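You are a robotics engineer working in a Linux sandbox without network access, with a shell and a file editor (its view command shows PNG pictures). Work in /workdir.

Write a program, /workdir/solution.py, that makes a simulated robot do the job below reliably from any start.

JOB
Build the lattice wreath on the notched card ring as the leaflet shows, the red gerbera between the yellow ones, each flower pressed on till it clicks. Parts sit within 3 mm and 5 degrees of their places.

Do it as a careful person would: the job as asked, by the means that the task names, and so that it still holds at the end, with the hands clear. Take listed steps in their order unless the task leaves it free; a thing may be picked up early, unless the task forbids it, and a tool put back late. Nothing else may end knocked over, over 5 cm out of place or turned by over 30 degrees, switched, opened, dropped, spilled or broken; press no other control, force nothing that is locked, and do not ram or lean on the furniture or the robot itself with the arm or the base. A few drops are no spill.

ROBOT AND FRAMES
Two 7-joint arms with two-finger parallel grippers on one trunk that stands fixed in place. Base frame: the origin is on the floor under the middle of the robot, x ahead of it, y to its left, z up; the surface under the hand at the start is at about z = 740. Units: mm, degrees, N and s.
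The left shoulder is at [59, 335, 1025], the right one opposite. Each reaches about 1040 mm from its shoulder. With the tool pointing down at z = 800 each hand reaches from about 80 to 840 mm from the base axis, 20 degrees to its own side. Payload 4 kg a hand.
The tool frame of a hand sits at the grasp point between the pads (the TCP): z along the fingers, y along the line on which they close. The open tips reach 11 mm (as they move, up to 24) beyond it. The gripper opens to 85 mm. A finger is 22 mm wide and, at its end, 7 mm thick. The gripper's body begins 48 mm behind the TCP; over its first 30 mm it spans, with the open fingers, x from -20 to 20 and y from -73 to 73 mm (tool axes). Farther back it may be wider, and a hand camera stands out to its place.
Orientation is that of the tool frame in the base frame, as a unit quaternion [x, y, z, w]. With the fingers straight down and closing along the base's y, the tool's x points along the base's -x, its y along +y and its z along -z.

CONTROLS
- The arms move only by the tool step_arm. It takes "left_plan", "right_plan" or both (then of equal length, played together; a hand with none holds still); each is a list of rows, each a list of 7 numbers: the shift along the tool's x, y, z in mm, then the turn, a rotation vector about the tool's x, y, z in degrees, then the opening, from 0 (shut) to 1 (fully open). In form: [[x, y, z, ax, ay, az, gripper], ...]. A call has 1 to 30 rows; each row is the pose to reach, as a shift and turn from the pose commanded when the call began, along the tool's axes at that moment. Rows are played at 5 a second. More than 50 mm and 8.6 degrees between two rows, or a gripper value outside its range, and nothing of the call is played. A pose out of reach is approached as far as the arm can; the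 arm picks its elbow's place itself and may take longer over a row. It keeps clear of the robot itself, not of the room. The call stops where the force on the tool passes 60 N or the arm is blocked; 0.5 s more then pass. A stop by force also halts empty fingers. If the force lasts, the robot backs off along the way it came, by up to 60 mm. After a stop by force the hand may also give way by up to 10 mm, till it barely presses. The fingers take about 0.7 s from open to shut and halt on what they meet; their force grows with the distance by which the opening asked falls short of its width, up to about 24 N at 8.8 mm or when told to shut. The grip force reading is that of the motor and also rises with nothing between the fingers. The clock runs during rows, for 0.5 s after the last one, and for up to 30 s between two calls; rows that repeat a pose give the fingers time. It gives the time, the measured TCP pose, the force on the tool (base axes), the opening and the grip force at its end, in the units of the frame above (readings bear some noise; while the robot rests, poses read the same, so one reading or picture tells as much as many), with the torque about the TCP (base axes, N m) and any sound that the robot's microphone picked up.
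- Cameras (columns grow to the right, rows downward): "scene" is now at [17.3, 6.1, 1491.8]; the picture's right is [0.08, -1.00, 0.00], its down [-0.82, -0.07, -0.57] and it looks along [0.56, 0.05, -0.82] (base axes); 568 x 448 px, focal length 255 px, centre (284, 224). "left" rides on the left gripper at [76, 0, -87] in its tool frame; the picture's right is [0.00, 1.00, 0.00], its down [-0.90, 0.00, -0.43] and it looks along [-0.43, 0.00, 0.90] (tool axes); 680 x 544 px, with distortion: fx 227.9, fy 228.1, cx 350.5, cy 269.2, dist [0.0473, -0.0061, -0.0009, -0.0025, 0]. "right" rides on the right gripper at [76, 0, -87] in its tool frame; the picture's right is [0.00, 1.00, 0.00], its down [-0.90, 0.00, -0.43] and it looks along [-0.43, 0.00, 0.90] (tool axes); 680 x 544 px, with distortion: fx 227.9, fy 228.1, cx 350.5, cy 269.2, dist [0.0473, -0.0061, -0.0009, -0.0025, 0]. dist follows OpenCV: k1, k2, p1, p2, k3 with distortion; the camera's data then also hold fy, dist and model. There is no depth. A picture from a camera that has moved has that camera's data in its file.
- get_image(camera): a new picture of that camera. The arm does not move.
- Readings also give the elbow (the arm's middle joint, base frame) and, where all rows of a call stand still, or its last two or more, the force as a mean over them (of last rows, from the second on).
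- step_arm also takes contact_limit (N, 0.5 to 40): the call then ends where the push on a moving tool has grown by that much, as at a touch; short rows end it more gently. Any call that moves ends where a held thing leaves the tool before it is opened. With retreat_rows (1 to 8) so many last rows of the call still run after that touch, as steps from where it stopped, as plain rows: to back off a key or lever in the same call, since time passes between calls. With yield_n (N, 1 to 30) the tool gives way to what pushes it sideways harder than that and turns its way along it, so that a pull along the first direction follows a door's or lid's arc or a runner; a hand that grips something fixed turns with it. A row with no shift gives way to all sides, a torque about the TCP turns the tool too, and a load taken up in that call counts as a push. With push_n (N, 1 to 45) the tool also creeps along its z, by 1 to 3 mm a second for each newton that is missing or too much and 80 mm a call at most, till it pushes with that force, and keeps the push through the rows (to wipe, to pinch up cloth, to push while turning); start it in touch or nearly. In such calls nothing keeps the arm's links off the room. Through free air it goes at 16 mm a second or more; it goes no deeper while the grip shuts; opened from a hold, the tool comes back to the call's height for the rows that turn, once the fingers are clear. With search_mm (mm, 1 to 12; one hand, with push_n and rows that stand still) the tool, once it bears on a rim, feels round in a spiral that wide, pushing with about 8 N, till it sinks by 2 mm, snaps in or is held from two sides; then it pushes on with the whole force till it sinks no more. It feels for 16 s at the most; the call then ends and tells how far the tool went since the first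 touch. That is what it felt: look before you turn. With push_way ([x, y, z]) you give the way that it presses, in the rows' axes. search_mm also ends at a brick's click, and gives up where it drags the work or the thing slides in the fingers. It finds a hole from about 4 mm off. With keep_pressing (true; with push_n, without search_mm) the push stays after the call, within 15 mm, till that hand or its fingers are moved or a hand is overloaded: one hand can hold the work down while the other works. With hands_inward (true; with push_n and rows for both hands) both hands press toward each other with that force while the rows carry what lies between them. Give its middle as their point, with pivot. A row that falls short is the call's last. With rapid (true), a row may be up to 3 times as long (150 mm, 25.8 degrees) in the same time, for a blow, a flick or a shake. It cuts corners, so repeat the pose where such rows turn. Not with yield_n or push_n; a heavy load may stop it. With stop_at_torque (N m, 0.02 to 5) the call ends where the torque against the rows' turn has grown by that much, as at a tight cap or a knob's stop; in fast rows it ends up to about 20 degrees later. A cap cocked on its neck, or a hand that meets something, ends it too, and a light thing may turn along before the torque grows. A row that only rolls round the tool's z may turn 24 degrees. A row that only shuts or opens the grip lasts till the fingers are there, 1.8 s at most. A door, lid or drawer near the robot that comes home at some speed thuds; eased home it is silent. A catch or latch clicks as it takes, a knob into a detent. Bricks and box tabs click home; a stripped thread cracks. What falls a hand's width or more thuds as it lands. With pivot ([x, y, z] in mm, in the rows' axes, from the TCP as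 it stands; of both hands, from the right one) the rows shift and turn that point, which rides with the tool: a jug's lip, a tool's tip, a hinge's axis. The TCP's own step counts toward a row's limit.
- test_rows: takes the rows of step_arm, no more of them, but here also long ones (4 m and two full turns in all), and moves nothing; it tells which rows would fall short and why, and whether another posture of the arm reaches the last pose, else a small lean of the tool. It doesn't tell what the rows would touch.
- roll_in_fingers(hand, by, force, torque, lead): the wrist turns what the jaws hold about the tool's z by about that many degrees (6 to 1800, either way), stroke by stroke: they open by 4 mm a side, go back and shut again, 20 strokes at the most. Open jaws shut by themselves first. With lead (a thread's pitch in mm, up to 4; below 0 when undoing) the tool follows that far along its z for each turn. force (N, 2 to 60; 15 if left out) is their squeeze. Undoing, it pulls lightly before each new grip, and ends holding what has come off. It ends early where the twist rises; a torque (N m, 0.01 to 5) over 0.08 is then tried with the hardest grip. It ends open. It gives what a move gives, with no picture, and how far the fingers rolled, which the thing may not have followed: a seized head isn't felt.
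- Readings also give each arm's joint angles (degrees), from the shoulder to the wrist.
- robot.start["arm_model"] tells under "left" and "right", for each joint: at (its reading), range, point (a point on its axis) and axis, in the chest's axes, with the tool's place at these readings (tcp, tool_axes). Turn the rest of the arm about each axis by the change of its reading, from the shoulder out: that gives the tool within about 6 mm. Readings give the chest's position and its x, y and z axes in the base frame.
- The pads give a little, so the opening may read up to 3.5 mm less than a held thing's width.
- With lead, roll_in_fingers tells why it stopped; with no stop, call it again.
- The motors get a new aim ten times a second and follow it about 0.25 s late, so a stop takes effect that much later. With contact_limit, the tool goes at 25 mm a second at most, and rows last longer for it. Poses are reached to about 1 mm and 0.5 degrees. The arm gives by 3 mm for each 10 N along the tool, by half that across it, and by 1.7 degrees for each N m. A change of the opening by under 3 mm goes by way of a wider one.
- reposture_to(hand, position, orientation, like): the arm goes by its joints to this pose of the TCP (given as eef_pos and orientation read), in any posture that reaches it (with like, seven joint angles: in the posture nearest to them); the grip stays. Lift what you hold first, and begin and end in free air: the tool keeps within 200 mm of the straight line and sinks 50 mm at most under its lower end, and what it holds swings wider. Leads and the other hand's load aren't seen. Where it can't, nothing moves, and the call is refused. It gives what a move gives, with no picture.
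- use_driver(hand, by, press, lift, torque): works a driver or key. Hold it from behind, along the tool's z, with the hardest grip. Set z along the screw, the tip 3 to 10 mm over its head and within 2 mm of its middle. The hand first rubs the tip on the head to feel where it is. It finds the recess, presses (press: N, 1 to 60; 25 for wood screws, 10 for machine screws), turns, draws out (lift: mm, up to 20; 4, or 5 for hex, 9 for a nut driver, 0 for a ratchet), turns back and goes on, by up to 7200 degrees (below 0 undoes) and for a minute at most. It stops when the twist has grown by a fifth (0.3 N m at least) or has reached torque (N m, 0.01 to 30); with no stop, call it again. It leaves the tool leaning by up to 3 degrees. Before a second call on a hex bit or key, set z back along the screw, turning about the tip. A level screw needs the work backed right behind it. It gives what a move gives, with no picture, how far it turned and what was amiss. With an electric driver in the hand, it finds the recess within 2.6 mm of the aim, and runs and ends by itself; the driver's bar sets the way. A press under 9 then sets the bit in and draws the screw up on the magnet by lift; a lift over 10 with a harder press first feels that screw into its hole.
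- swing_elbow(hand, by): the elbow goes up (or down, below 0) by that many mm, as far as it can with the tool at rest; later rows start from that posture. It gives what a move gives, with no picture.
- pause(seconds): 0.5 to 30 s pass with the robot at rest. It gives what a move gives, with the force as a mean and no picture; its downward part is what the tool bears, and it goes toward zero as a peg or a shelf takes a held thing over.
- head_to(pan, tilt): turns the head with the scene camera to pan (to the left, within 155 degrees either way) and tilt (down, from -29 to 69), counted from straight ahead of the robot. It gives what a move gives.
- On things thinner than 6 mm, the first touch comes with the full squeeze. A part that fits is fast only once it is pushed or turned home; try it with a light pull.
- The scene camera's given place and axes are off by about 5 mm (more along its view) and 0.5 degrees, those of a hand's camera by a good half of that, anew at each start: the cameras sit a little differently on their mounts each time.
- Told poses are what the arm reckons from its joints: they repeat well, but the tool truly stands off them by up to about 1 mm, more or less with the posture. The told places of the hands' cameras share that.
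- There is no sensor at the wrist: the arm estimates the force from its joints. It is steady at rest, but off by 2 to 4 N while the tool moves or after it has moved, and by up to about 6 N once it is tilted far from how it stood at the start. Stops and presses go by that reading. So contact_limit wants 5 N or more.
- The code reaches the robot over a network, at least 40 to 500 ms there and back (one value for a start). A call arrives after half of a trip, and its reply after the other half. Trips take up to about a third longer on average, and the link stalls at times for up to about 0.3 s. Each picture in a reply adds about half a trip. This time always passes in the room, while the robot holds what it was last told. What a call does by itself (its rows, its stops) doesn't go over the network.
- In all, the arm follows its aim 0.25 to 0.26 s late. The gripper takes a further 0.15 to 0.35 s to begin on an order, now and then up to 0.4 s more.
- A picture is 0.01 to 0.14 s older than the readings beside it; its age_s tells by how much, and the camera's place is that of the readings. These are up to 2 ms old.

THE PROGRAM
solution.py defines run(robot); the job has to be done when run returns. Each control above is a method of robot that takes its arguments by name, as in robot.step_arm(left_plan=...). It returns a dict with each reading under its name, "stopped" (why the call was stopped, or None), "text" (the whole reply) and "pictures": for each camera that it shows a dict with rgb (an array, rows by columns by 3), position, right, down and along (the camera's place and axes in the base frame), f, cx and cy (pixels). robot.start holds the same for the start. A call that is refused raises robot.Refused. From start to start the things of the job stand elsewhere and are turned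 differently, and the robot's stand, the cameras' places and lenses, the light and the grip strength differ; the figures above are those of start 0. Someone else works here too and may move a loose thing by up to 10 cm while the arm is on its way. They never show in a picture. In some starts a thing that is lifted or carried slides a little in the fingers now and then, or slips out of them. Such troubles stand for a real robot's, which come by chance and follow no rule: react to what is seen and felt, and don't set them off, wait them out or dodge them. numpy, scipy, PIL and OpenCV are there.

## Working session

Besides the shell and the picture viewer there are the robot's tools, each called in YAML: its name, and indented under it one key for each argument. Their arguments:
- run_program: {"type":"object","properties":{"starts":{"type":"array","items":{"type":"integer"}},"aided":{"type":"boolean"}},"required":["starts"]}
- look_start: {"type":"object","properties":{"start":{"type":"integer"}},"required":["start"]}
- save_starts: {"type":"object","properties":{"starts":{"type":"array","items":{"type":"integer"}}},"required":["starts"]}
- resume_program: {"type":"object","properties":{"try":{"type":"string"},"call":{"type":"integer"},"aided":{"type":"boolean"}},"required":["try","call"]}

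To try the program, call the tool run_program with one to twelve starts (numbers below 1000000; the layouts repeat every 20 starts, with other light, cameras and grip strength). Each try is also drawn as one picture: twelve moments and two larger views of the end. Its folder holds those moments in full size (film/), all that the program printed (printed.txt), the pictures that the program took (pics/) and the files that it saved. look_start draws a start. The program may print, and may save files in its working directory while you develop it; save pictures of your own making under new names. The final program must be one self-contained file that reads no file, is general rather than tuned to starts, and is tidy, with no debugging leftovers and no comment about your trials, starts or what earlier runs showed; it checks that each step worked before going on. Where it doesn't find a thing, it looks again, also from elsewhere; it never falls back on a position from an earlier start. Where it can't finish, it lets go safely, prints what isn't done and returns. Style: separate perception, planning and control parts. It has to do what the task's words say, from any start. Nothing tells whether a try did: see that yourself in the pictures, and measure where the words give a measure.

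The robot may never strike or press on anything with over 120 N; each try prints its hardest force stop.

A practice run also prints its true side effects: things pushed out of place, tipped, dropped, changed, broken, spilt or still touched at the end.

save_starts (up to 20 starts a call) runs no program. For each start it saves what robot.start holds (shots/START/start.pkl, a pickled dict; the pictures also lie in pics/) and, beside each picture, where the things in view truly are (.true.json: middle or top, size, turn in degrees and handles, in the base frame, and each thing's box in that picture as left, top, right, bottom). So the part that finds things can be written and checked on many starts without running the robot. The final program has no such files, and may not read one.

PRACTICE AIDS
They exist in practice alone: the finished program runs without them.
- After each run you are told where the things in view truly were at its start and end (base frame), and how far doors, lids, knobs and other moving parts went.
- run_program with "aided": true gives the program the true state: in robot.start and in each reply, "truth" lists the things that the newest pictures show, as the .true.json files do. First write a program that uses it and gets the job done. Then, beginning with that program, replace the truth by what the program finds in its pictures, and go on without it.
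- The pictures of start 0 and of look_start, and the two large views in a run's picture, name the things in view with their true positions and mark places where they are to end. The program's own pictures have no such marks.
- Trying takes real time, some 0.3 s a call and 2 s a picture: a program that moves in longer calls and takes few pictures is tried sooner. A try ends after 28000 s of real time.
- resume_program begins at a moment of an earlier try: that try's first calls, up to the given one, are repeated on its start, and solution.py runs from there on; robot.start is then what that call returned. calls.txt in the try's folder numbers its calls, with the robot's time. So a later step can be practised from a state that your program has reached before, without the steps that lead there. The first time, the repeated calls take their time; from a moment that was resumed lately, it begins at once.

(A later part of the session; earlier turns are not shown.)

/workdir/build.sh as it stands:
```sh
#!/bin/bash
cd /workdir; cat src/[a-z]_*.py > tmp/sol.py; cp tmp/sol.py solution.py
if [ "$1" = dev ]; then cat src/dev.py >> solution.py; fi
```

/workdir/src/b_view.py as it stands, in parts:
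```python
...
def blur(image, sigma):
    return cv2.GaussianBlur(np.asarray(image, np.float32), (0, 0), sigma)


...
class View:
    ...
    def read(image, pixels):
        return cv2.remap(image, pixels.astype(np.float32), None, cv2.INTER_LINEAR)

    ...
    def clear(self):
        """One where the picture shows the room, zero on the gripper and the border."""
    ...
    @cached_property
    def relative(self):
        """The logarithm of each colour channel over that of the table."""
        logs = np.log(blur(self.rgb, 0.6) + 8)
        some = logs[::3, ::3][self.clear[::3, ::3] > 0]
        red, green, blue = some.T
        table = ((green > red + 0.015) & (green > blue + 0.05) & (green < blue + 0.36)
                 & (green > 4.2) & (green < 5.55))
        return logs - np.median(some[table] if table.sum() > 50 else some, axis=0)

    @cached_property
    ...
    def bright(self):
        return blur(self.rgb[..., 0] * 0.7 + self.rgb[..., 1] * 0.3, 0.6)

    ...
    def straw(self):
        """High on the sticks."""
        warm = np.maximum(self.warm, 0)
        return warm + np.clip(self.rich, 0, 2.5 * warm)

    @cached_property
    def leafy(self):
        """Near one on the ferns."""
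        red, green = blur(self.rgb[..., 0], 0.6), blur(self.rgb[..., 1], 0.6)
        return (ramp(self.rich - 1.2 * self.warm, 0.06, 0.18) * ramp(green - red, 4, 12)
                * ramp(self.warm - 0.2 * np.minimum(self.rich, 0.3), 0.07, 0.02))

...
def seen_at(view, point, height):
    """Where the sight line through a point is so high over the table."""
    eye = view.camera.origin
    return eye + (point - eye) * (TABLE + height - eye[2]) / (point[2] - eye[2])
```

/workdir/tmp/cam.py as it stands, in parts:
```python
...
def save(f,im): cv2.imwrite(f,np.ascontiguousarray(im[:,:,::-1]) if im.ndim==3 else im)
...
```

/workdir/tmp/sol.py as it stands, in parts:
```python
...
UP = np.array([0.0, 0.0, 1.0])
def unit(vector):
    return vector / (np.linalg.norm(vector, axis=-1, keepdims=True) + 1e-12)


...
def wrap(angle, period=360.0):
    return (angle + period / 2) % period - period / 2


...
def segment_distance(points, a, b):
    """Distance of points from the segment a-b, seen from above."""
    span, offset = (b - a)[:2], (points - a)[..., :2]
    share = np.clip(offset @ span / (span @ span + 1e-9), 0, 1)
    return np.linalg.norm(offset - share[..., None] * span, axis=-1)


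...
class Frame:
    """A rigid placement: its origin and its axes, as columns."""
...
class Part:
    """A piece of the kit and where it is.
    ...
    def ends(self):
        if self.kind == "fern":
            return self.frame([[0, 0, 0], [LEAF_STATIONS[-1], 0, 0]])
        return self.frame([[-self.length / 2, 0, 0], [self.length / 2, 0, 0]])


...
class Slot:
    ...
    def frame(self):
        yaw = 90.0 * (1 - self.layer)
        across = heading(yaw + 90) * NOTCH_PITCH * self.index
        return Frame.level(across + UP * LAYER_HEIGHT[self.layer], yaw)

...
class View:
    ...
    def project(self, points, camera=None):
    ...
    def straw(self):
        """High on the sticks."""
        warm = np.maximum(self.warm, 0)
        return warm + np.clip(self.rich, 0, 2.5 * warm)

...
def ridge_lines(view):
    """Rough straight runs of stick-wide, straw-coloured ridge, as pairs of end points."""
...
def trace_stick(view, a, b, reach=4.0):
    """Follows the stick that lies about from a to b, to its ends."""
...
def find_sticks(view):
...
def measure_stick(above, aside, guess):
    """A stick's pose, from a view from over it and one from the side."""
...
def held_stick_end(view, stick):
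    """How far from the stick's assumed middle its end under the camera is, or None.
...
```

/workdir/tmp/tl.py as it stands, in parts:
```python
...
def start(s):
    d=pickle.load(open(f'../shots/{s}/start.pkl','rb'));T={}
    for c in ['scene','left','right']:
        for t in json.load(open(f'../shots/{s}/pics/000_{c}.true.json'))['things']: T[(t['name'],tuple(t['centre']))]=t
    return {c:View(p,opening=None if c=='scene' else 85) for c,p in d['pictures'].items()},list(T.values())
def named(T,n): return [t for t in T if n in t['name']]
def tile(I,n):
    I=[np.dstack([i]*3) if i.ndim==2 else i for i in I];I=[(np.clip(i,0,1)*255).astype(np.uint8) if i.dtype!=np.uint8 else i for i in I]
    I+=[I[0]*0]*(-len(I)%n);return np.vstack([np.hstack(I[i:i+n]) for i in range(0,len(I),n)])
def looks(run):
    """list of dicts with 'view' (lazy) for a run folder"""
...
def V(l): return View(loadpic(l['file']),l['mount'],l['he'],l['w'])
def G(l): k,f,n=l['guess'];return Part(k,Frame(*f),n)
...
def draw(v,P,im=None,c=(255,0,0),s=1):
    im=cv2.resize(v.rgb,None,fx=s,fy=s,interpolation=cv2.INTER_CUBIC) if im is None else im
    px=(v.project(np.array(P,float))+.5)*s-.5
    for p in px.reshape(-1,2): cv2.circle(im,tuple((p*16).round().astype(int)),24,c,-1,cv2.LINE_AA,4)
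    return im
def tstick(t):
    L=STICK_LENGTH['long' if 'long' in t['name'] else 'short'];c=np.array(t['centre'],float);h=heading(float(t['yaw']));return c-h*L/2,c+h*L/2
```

View /workdir/tmp/o.png

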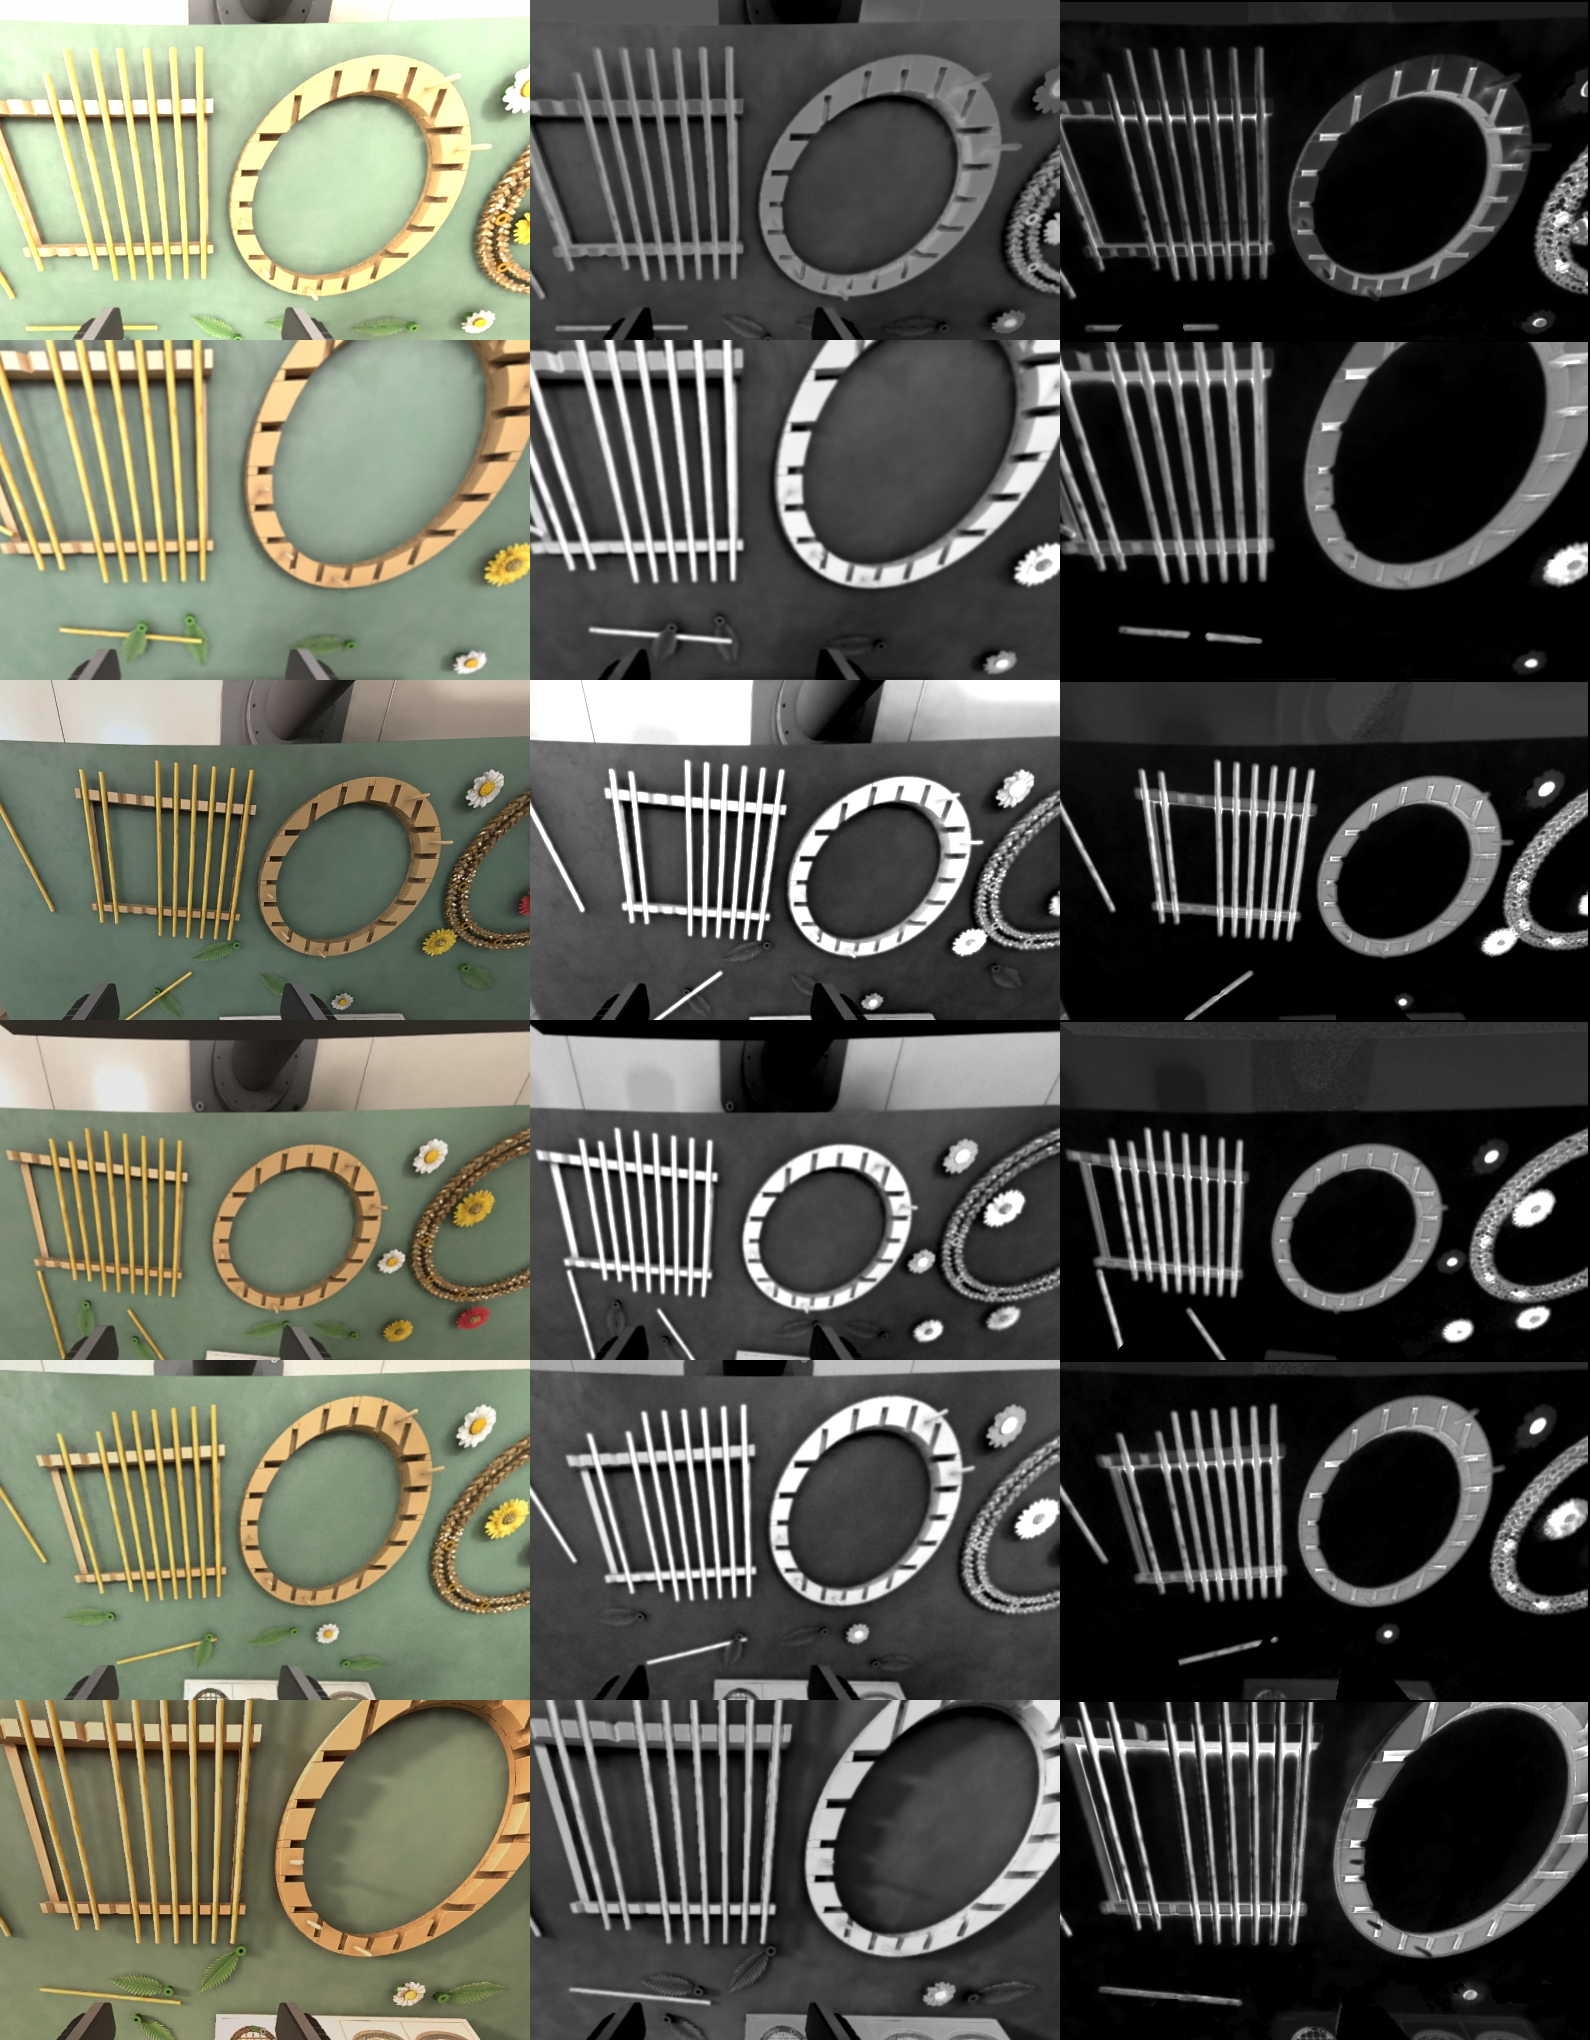

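```bash
cd /workdir && python - <<'EOF'
import re
def sub(f,a,b,n=1):
    s=open(f).read(); assert a in s,(f,a); open(f,'w').write(s.replace(a,b) if n==0 else s.replace(a,b,n))
f='src/b_view.py'
sub(f,'''    def relative(self):
        """The logarithm of each colour channel over that of the table."""
        logs = np.log(blur(self.rgb, 0.6) + 8)
        some = logs[::3, ::3][self.clear[::3, ::3] > 0]
        red, green, blue = some.T
        table = ((green > red + 0.015) & (green > blue + 0.05) & (green < blue + 0.36)
                 & (green > 4.2) & (green < 5.55))
        return logs - np.median(some[table] if table.sum() > 50 else some, axis=0)
''','''    def smooth(self):
        return blur(self.rgb, 0.6)

    @cached_property
    def table_colour(self):
        some = self.smooth[::3, ::3][self.clear[::3, ::3] > 0]
        red, green, blue = np.log(some + 8).T
        table = ((green > red + 0.015) & (green > blue + 0.05) & (green < blue + 0.36)
                 & (green > 4.2) & (green < 5.55))
        return np.median(some[table] if table.sum() > 50 else some, axis=0)

    @cached_property
    def relative(self):
        """The logarithm of each colour channel over that of the table."""
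        return np.log((self.smooth + 8) / (self.table_colour + 8))
''')
sub(f,'''        """High on the sticks."""
        warm = np.maximum(self.warm, 0)
        return warm + np.clip(self.rich, 0, 2.5 * warm)
''','''        """About zero on the table and one on a stick, on its lit side as on its shaded one."""
        weights = np.array([2, 0, -1], np.float32)
        table = self.table_colour @ weights
        return (self.smooth @ weights - table) / np.clip(350 - table, 90, 1.6 * table) * self.clear
''')
sub(f,'''        return blur(self.rgb[..., 0] * 0.7 + self.rgb[..., 1] * 0.3, 0.6)''','''        return self.smooth[..., 0] * 0.7 + self.smooth[..., 1] * 0.3''')
sub(f,'''        red, green = blur(self.rgb[..., 0], 0.6), blur(self.rgb[..., 1], 0.6)''','''        red, green = self.smooth[..., 0], self.smooth[..., 1]''')
EOF
cat > ed.py <<'EOF'
def sub(f,a,b,n=1):
    f='/workdir/src/'+{'a':'a_model','b':'b_view','c':'c_ring','d':'d_parts','e':'e_plan','f':'f_control','g':'g_job'}.get(f,f)+'.py'
    s=open(f).read(); assert a in s,(f,a); assert n==0 or s.count(a)==1,('many',a); open(f,'w').write(s.replace(a,b))
def between(f,a,b,new):
    f='/workdir/src/'+{'a':'a_model','b':'b_view','c':'c_ring','d':'d_parts','e':'e_plan','f':'f_control','g':'g_job'}.get(f,f)+'.py'
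    s=open(f).read(); i=s.index(a); j=s.index(b,i+1) if b else len(s); open(f,'w').write(s[:i]+new+s[j:])
EOF
./build.sh dev; cd tmp; cat > t2.py <<'EOF'
from tl import *
def check(tag,v,T,verbose=False):
    out=[]
    S=named(T,'stick')
    for a,b in ridge_lines(v):
        tr=trace_stick(v,a,b)
        if not tr: continue
        best=None
        for t in S:
            A,B=tstick(t);h=t['centre'][2]-740-.3
            E=np.array([seen_at(v,e,h) for e in tr.ends]);d=(E-A)@np.cross(UP,unit(B-A))
            if np.abs(d).max()<12 and segment_distance(E.mean(0),A,B)<12: best=(t,d,np.linalg.norm(E[0]-E[1])-t['size'][0])
        out.append((tag,best is not None,tr.yellowness,np.linalg.norm(tr.ends[0]-tr.ends[1]),all(tr.ends_seen),best[2] if best else 0,getattr(tr,'clean',0),tr.ends.mean(0)[:2].round()))
    return out
R=[]
for s in range(20):
    vs,T=start(s);R+=check(f's{s}',vs['right'],T)
L=looks('008')
for n,l in L.items():
    if l['where'][-1] in('overviews',): R+=check(f'n{n}',V(l),l['truth'])
y=np.array([r[2] for r in R if r[1]]);print('true',len(y),np.percentile(y,[0,1,5,50,95]))
c=np.array([r[6] for r in R if r[1]]);print('clean',np.percentile(c,[0,1,5,50,95]))
for r in R:
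    if (not r[1] and r[3]>120) or (r[1] and r[4] and abs(r[5])>8) or (r[1] and r[2]<1.2): print(r[0],r[1],'y %.2f L %.0f'%r[2:4],r[4],'dL %.0f clean %.2f'%r[5:7],r[7])
EOF
python t2.py
```

```text
true 368 [1.18 1.21 1.3  1.52 1.92]
clean [0. 0. 0. 0. 0.]
s0 False y 0.40 L 181 True dL 0 clean 0.00 [ 371. -367.]
s1 False y 0.40 L 185 True dL 0 clean 0.00 [ 406. -468.]
s2 False y 0.29 L 187 True dL 0 clean 0.00 [ 481. -325.]
s3 True y 1.38 L 258 True dL -11 clean 0.00 [ 461. -179.]
s4 False y 0.32 L 147 False dL 0 clean 0.00 [ 386. -484.]
s5 True y 1.18 L 266 True dL -2 clean 0.00 [ 445. -176.]
s5 True y 1.20 L 267 True dL -1 clean 0.00 [ 441. -203.]
s5 False y 0.50 L 183 True dL 0 clean 0.00 [ 414. -411.]
s6 False y 0.37 L 185 True dL 0 clean 0.00 [ 386. -437.]
s6 False y -0.98 L 344 True dL 0 clean 0.00 [657.  32.]
s7 False y 0.32 L 183 True dL 0 clean 0.00 [ 379. -470.]
s8 False y 0.45 L 189 False dL 0 clean 0.00 [ 428. -357.]
s8 False y -0.79 L 201 False dL 0 clean 0.00 [756. -72.]
s9 True y 1.53 L 282 True dL 62 clean 0.00 [ 598. -229.]
s9 False y -0.86 L 180 False dL 0 clean 0.00 [712. -48.]
s10 False y 0.45 L 188 True dL 0 clean 0.00 [ 428. -424.]
s11 True y 1.89 L 279 True dL 10 clean 0.00 [ 405. -298.]
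s11 True y 2.07 L 278 True dL 10 clean 0.00 [ 395. -214.]
s11 True y 2.21 L 237 True dL 12 clean 0.00 [ 613. -166.]
s11 True y 2.03 L 278 True dL 10 clean 0.00 [ 398. -242.]
s11 True y 1.61 L 239 True dL 9 clean 0.00 [ 410. -355.]
s11 True y 1.98 L 278 True dL 10 clean 0.00 [ 401. -270.]
s11 False y 1.45 L 231 True dL 0 clean 0.00 [ 382. -538.]
s11 True y 1.49 L 202 True dL -27 clean 0.00 [ 400. -442.]
s11 True y 1.81 L 279 True dL 10 clean 0.00 [ 407. -327.]
s11 False y -0.52 L 147 False dL 0 clean 0.00 [757. 205.]
s12 False y 0.44 L 186 True dL 0 clean 0.00 [ 515. -385.]
s12 False y -0.70 L 440 False dL 0 clean 0.00 [ 359. -381.]
s13 False y -0.92 L 186 False dL 0 clean 0.00 [802. -38.]
s14 False y 0.41 L 160 True dL 0 clean 0.00 [ 390. -281.]
s15 False y 0.41 L 185 True dL 0 clean 0.00 [ 467. -396.]
s15 False y -0.43 L 277 False dL 0 clean 0.00 [305. 177.]
s16 False y -0.84 L 293 True dL 0 clean 0.00 [747. -16.]
s19 False y -0.68 L 149 False dL 0 clean 0.00 [ 834. -242.]
s19 False y -0.66 L 134 False dL 0 clean 0.00 [ 762. -185.]
n35 False y 0.18 L 182 True dL 0 clean 0.00 [ 367. -370.]
n35 False y -1.00 L 199 False dL 0 clean 0.00 [   1. -401.]
n61 False y 0.28 L 170 True dL 0 clean 0.00 [ 378. -373.]
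n61 False y -0.77 L 311 False dL 0 clean 0.00 [ -81. -347.]
n76 False y 0.27 L 176 True dL 0 clean 0.00 [ 375. -379.]
n76 False y -0.86 L 160 False dL 0 clean 0.00 [  37. -404.]
n76 False y -0.76 L 312 False dL 0 clean 0.00 [ -78. -345.]
n86 False y -0.86 L 167 False dL 0 clean 0.00 [  32. -406.]
n86 False y 0.27 L 185 True dL 0 clean 0.00 [ 370. -377.]
n86 False y 0.71 L 278 True dL 0 clean 0.00 [ 455. -260.]
n101 False y 0.26 L 172 True dL 0 clean 0.00 [ 376. -375.]
n101 False y -0.87 L 166 False dL 0 clean 0.00 [  31. -407.]
n101 False y -0.74 L 305 False dL 0 clean 0.00 [ -76. -342.]
n120 True y 1.19 L 233 True dL 3 clean 0.00 [ 368. -361.]
n120 False y 0.29 L 170 True dL 0 clean 0.00 [ 376. -382.]
n120 False y -0.95 L 225 False dL 0 clean 0.00 [   3. -422.]
n150 False y 0.36 L 168 True dL 0 clean 0.00 [ 362. -135.]
n150 False y -0.99 L 324 False dL 0 clean 0.00 [ -40. -450.]
n150 False y 0.29 L 175 True dL 0 clean 0.00 [ 373. -376.]
n168 False y 0.33 L 170 True dL 0 clean 0.00 [ 376. -373.]
n168 False y 0.36 L 168 True dL 0 clean 0.00 [ 362. -132.]
n168 False y -0.99 L 187 True dL 0 clean 0.00 [  13. -409.]
n186 False y 0.32 L 183 True dL 0 clean 0.00 [ 369. -361.]
n186 False y -0.97 L 182 True dL 0 clean 0.00 [  17. -407.]
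n186 False y 0.38 L 168 True dL 0 clean 0.00 [ 363. -120.]
n208 False y -1.31 L 274 False dL 0 clean 0.00 [ 215. -252.]
n208 False y 0.34 L 171 True dL 0 clean 0.00 [ 364. -116.]
n208 False y 0.18 L 154 False dL 0 clean 0.00 [ 382. -358.]
n208 False y -0.94 L 274 False dL 0 clean 0.00 [ -18. -431.]
n214 False y 0.38 L 171 True dL 0 clean 0.00 [ 376. -358.]
n214 False y 0.46 L 155 True dL 0 clean 0.00 [ 369. -116.]
n214 False y -0.83 L 225 False dL 0 clean 0.00 [   5. -429.]
n214 False y 0.45 L 250 True dL 0 clean 0.00 [ 282. -254.]
n220 False y 0.42 L 146 True dL 0 clean 0.00 [ 371. -115.]
n220 False y 0.29 L 123 False dL 0 clean 0.00 [ 357. -358.]
n228 False y 0.41 L 147 True dL 0 clean 0.00 [ 371. -115.]
n228 False y 0.29 L 126 False dL 0 clean 0.00 [ 359. -358.]
n228 False y -0.68 L 246 False dL 0 clean 0.00 [947. -53.]
n238 False y 0.41 L 146 True dL 0 clean 0.00 [ 371. -115.]
n238 False y 0.28 L 123 False dL 0 clean 0.00 [ 358. -358.]
n246 False y 0.43 L 145 True dL 0 clean 0.00 [ 371. -115.]
n246 False y 0.29 L 123 False dL 0 clean 0.00 [ 358. -358.]
n252 False y 0.43 L 146 True dL 0 clean 0.00 [ 371. -115.]
n252 False y 0.28 L 123 False dL 0 clean 0.00 [ 358. -358.]
n260 False y 0.42 L 146 True dL 0 clean 0.00 [ 371. -115.]
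n260 False y 0.28 L 123 False dL 0 clean 0.00 [ 358. -358.]
n266 False y 0.42 L 147 True dL 0 clean 0.00 [ 371. -115.]
n266 False y 0.31 L 127 False dL 0 clean 0.00 [ 359. -358.]
n274 False y 0.42 L 146 True dL 0 clean 0.00 [ 371. -115.]
n274 False y 0.28 L 125 False dL 0 clean 0.00 [ 359. -358.]
n280 False y 0.43 L 147 True dL 0 clean 0.00 [ 371. -115.]
n280 False y 0.29 L 124 False dL 0 clean 0.00 [ 357. -359.]
```

```bash
cd /workdir/tmp; cat > t1.py <<'EOF'
from tl import *
ims=[]
for s in (9,11,8,3):
    v=start(s)[0]['right'];im=None
    for p in find_sticks(v): im=draw(v,np.linspace(*p.ends,12),im,s=2,c=(255,0,0) if p.kind=='long' else (0,0,255))
    ims.append(im[:700,:900])
save('o.png',tile(ims,2))
L=looks('008');ns=list(L)
for a,b in zip(ns,ns[1:]):
    if L[a]['where'][-1]==L[b]['where'][-1]=='inspect' and (L[a]['guess'][1][0]==L[b]['guess'][1][0]).all() and L[a]['guess'][0]!='fern':
        p=measure_stick(V(L[b]),V(L[a]),G(L[b]))
        if not p: print(b,None,G(L[b]).place);continue
        t=min(named(L[b]['truth'],'stick'),key=lambda t:np.linalg.norm(t['centre']-p.place))
        print(b,p.kind,t['centre']-p.place,'L %.1f tilt %.1f yaw %.1f'%(p.length,p.frame.tilt,wrap(p.frame.yaw-t['yaw'],180)))
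EOF
python t1.py
```

```text
39 long [-1.65  0.8   0.31] L 268.9 tilt 0.1 yaw 0.4
55 long [-0.24 -0.49 -0.5 ] L 268.5 tilt 0.1 yaw 0.3
65 long [-2.02  0.71 -0.13] L 269.5 tilt 0.4 yaw 0.2
70 long [ 0.42  0.13 -0.48] L 268.1 tilt 0.1 yaw 0.1
80 long [ 0.28 -0.14 -0.32] L 268.5 tilt 0.2 yaw -0.1
90 short [ 2.99 -3.71 -8.5 ] L 144.6 tilt 0.3 yaw 0.8
95 long [ 0.   -0.08 -1.06] L 267.4 tilt 0.2 yaw 0.7
105 short [ 7.65 -3.74 -8.89] L 161.1 tilt 0.0 yaw 0.7
110 long [ 0.57  0.25 -0.77] L 269.0 tilt 0.3 yaw 0.6
114 long [ 1.31  0.16 -0.08] L 268.7 tilt 0.1 yaw 0.6
124 long [-1.04  0.1   0.23] L 269.7 tilt 0.2 yaw 0.4
140 long [ 1.57 -0.56 -0.25] L 269.2 tilt 0.3 yaw 0.3
144 long [ 0.64 -0.76 -0.69] L 267.4 tilt 0.1 yaw 0.3
154 long [ 1.38 -0.59 -0.17] L 268.8 tilt 0.3 yaw 0.1
158 long [ 1.04 -0.31 -0.5 ] L 268.7 tilt 0.2 yaw 0.2
162 long [ 0.94 -0.36 -0.11] L 268.6 tilt 0.1 yaw 0.1
172 long [ 0.98 -0.37 -0.84] L 268.4 tilt 0.4 yaw 0.2
176 long [ 0.64 -0.37 -0.75] L 268.8 tilt 0.2 yaw 0.2
180 long [ 0.76 -0.48  0.67] L 269.2 tilt 0.2 yaw 0.2
190 long [-0.74 -0.37 -1.5 ] L 266.4 tilt 0.2 yaw 0.0
206 None [ 441.44 -184.62  753.11]
212 None [ 290.83 -223.79  750.  ]
218 short [-0.58  0.98 -1.9 ] L 228.9 tilt 0.0 yaw 0.1
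232 None [ 459.39 -211.02  750.  ]
236 short [-0.7   0.66 -1.85] L 228.5 tilt 0.1 yaw 0.1
250 short [-0.59  0.56 -2.06] L 228.7 tilt 0.1 yaw 0.1
264 short [-0.71  0.1  -3.86] L 226.8 tilt 0.2 yaw 0.2
278 short [-0.79  0.42 -1.62] L 229.1 tilt 0.1 yaw 0.1
```

View /workdir/tmp/o.png

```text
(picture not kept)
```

```bash
cd /workdir/tmp; cat > t1.py <<'EOF'
from tl import *
L=looks('008');ims=[]
for n in (63,65,88,90,103,105):
    v=V(L[n]);g=G(L[n])
    tr=trace_stick(v,*g.ends,reach=11)
    im=draw(v,np.linspace(*tr.ends,12),s=3,c=(0,0,255))
    u=int(v.project(g.place)[0]*3)
    ims+=[im[:1050,u-150:u+150],cv2.resize(v.straw*.7+.2,None,fx=3,fy=3)[:1050,u-150:u+150]]
save('o.png',tile(ims,6))
EOF
python t1.py
```

```text
(no output)
```

View /workdir/tmp/o.png

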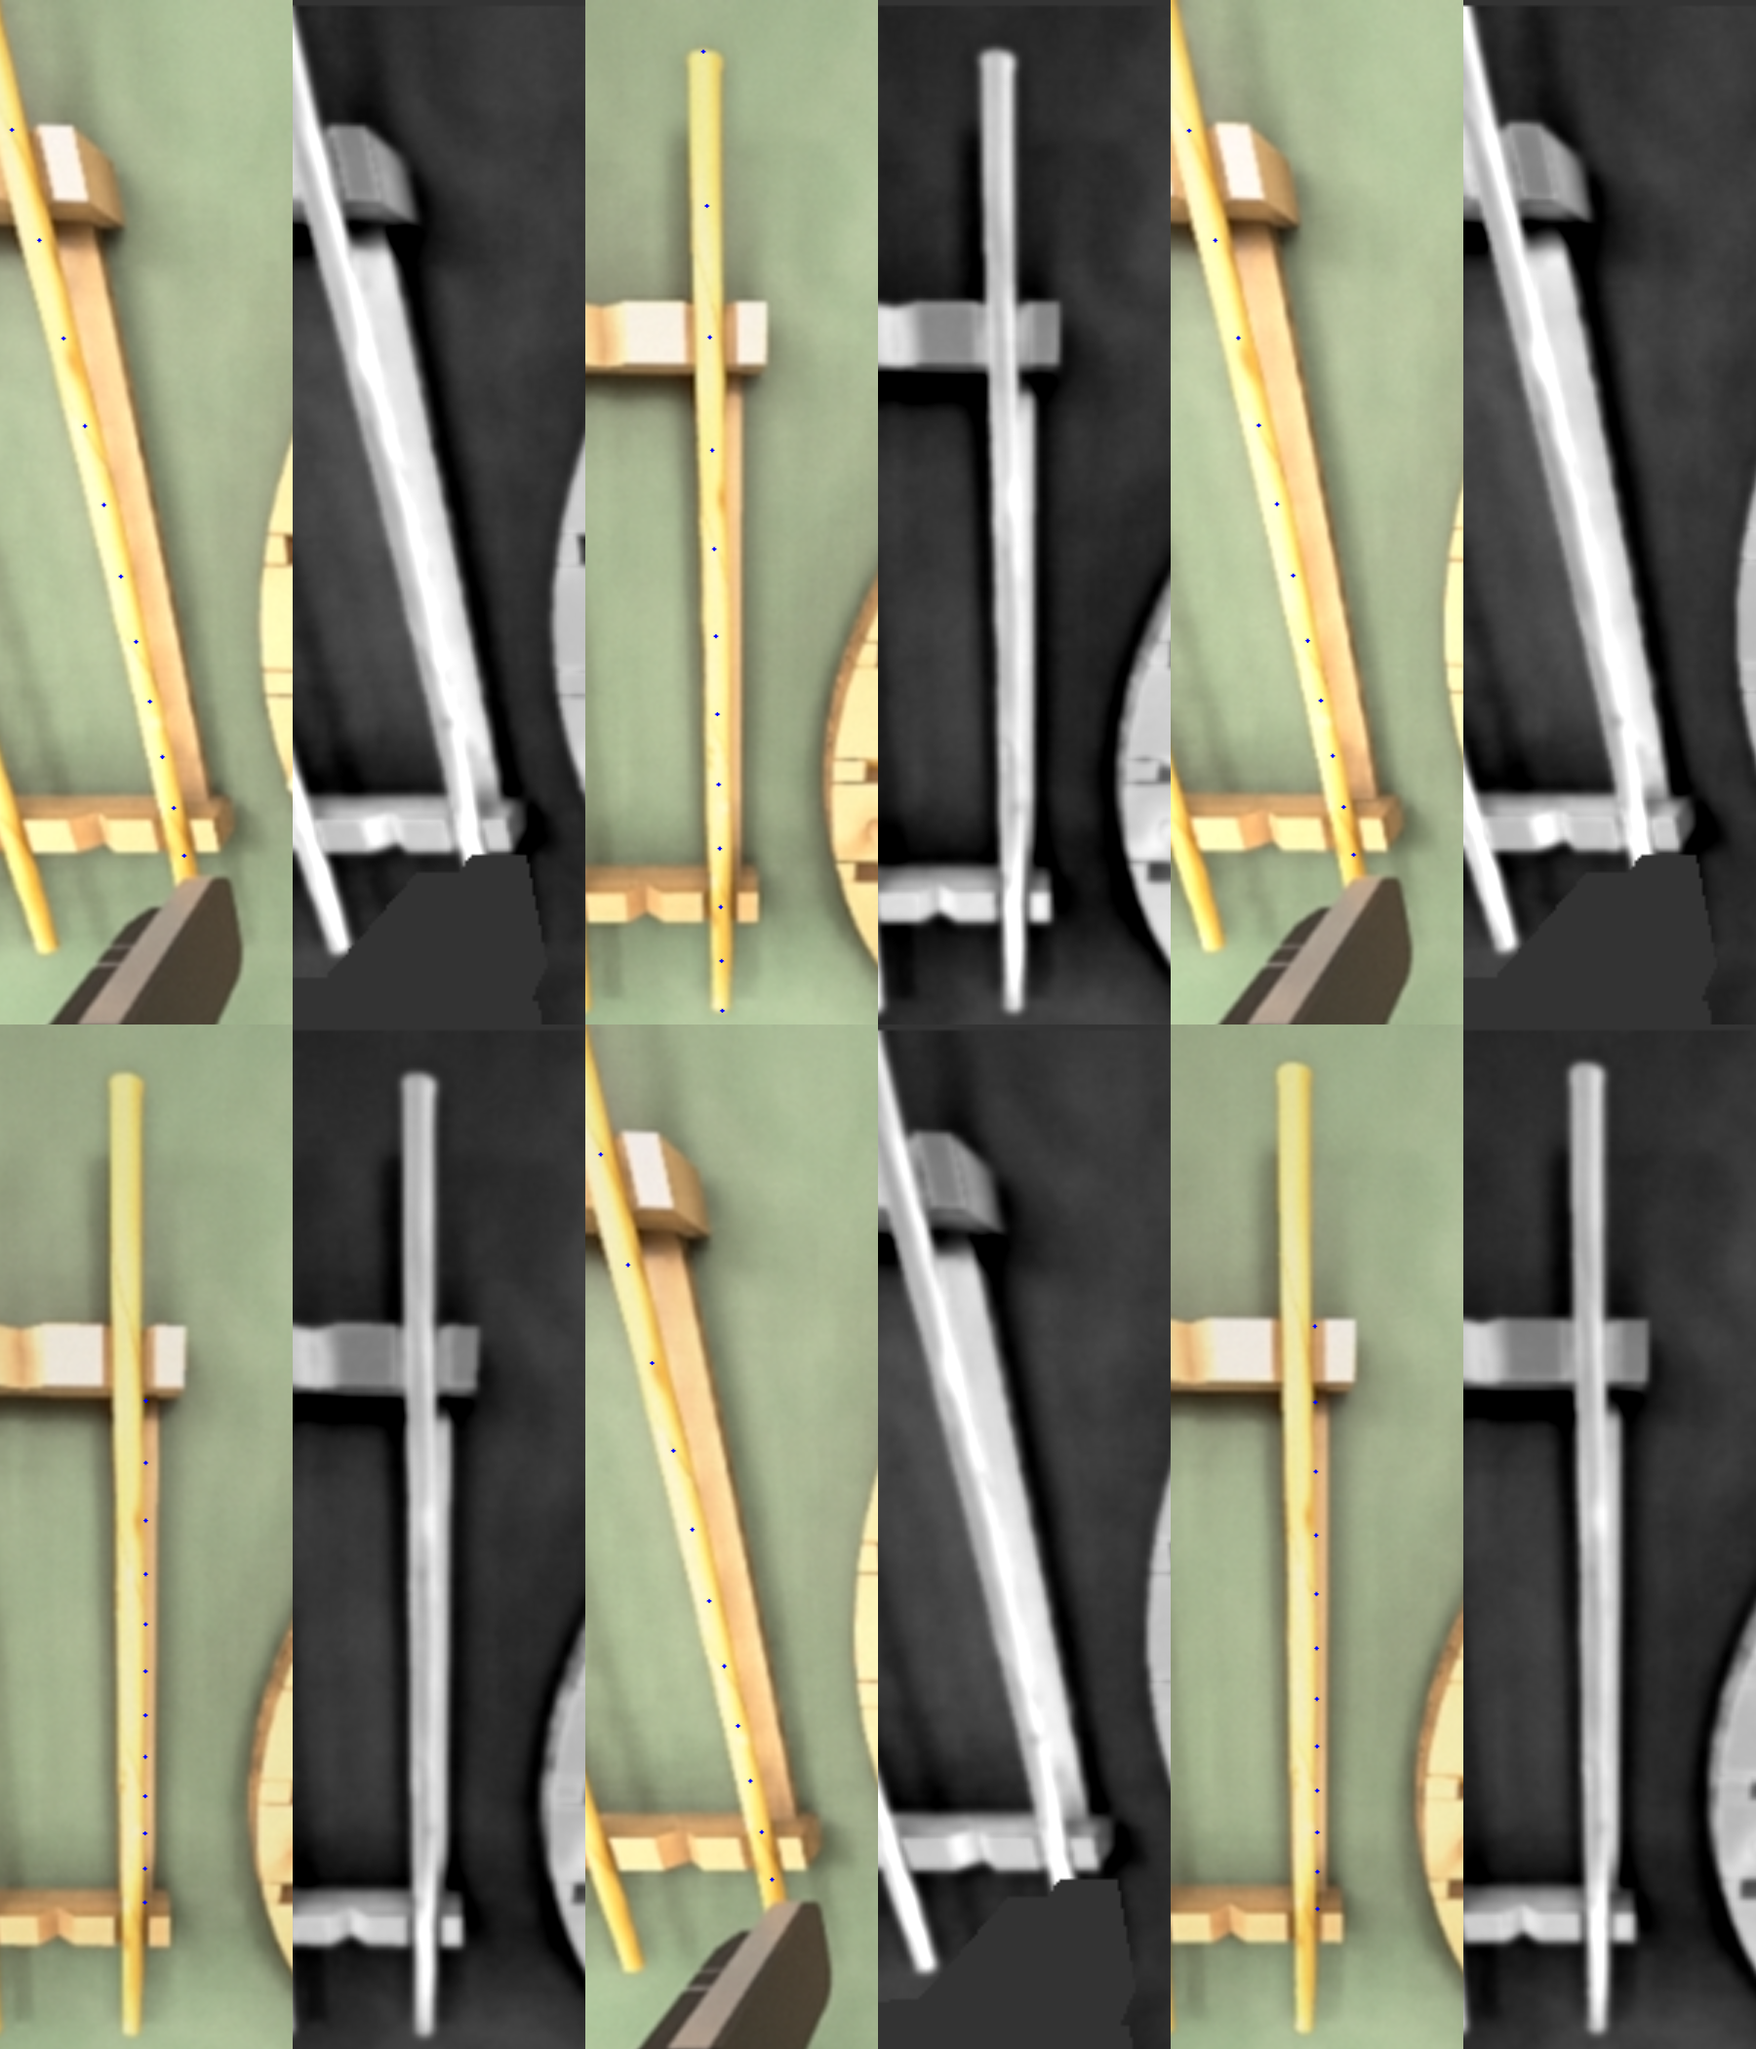

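```bash
cd /workdir/tmp; cat > t1.py <<'EOF'
from tl import *
L=looks('008');ims=[]
for n,l in L.items():
    if l['held']:
        v=V(l);f=v.tool@Frame(*l['held'][1]);print(n,held_stick_end(v,Part('long',f)))
        ims+=[v.rgb[:420],v.straw[:420]*.7+.2,v.warm[:420]*2.5+.2]
save('o.png',tile(ims[:3]+ims[6:],3))
EOF
python t1.py
```

```text
45 133.97138499468565
130 126.34284865111113
196 133.16981100291014
```

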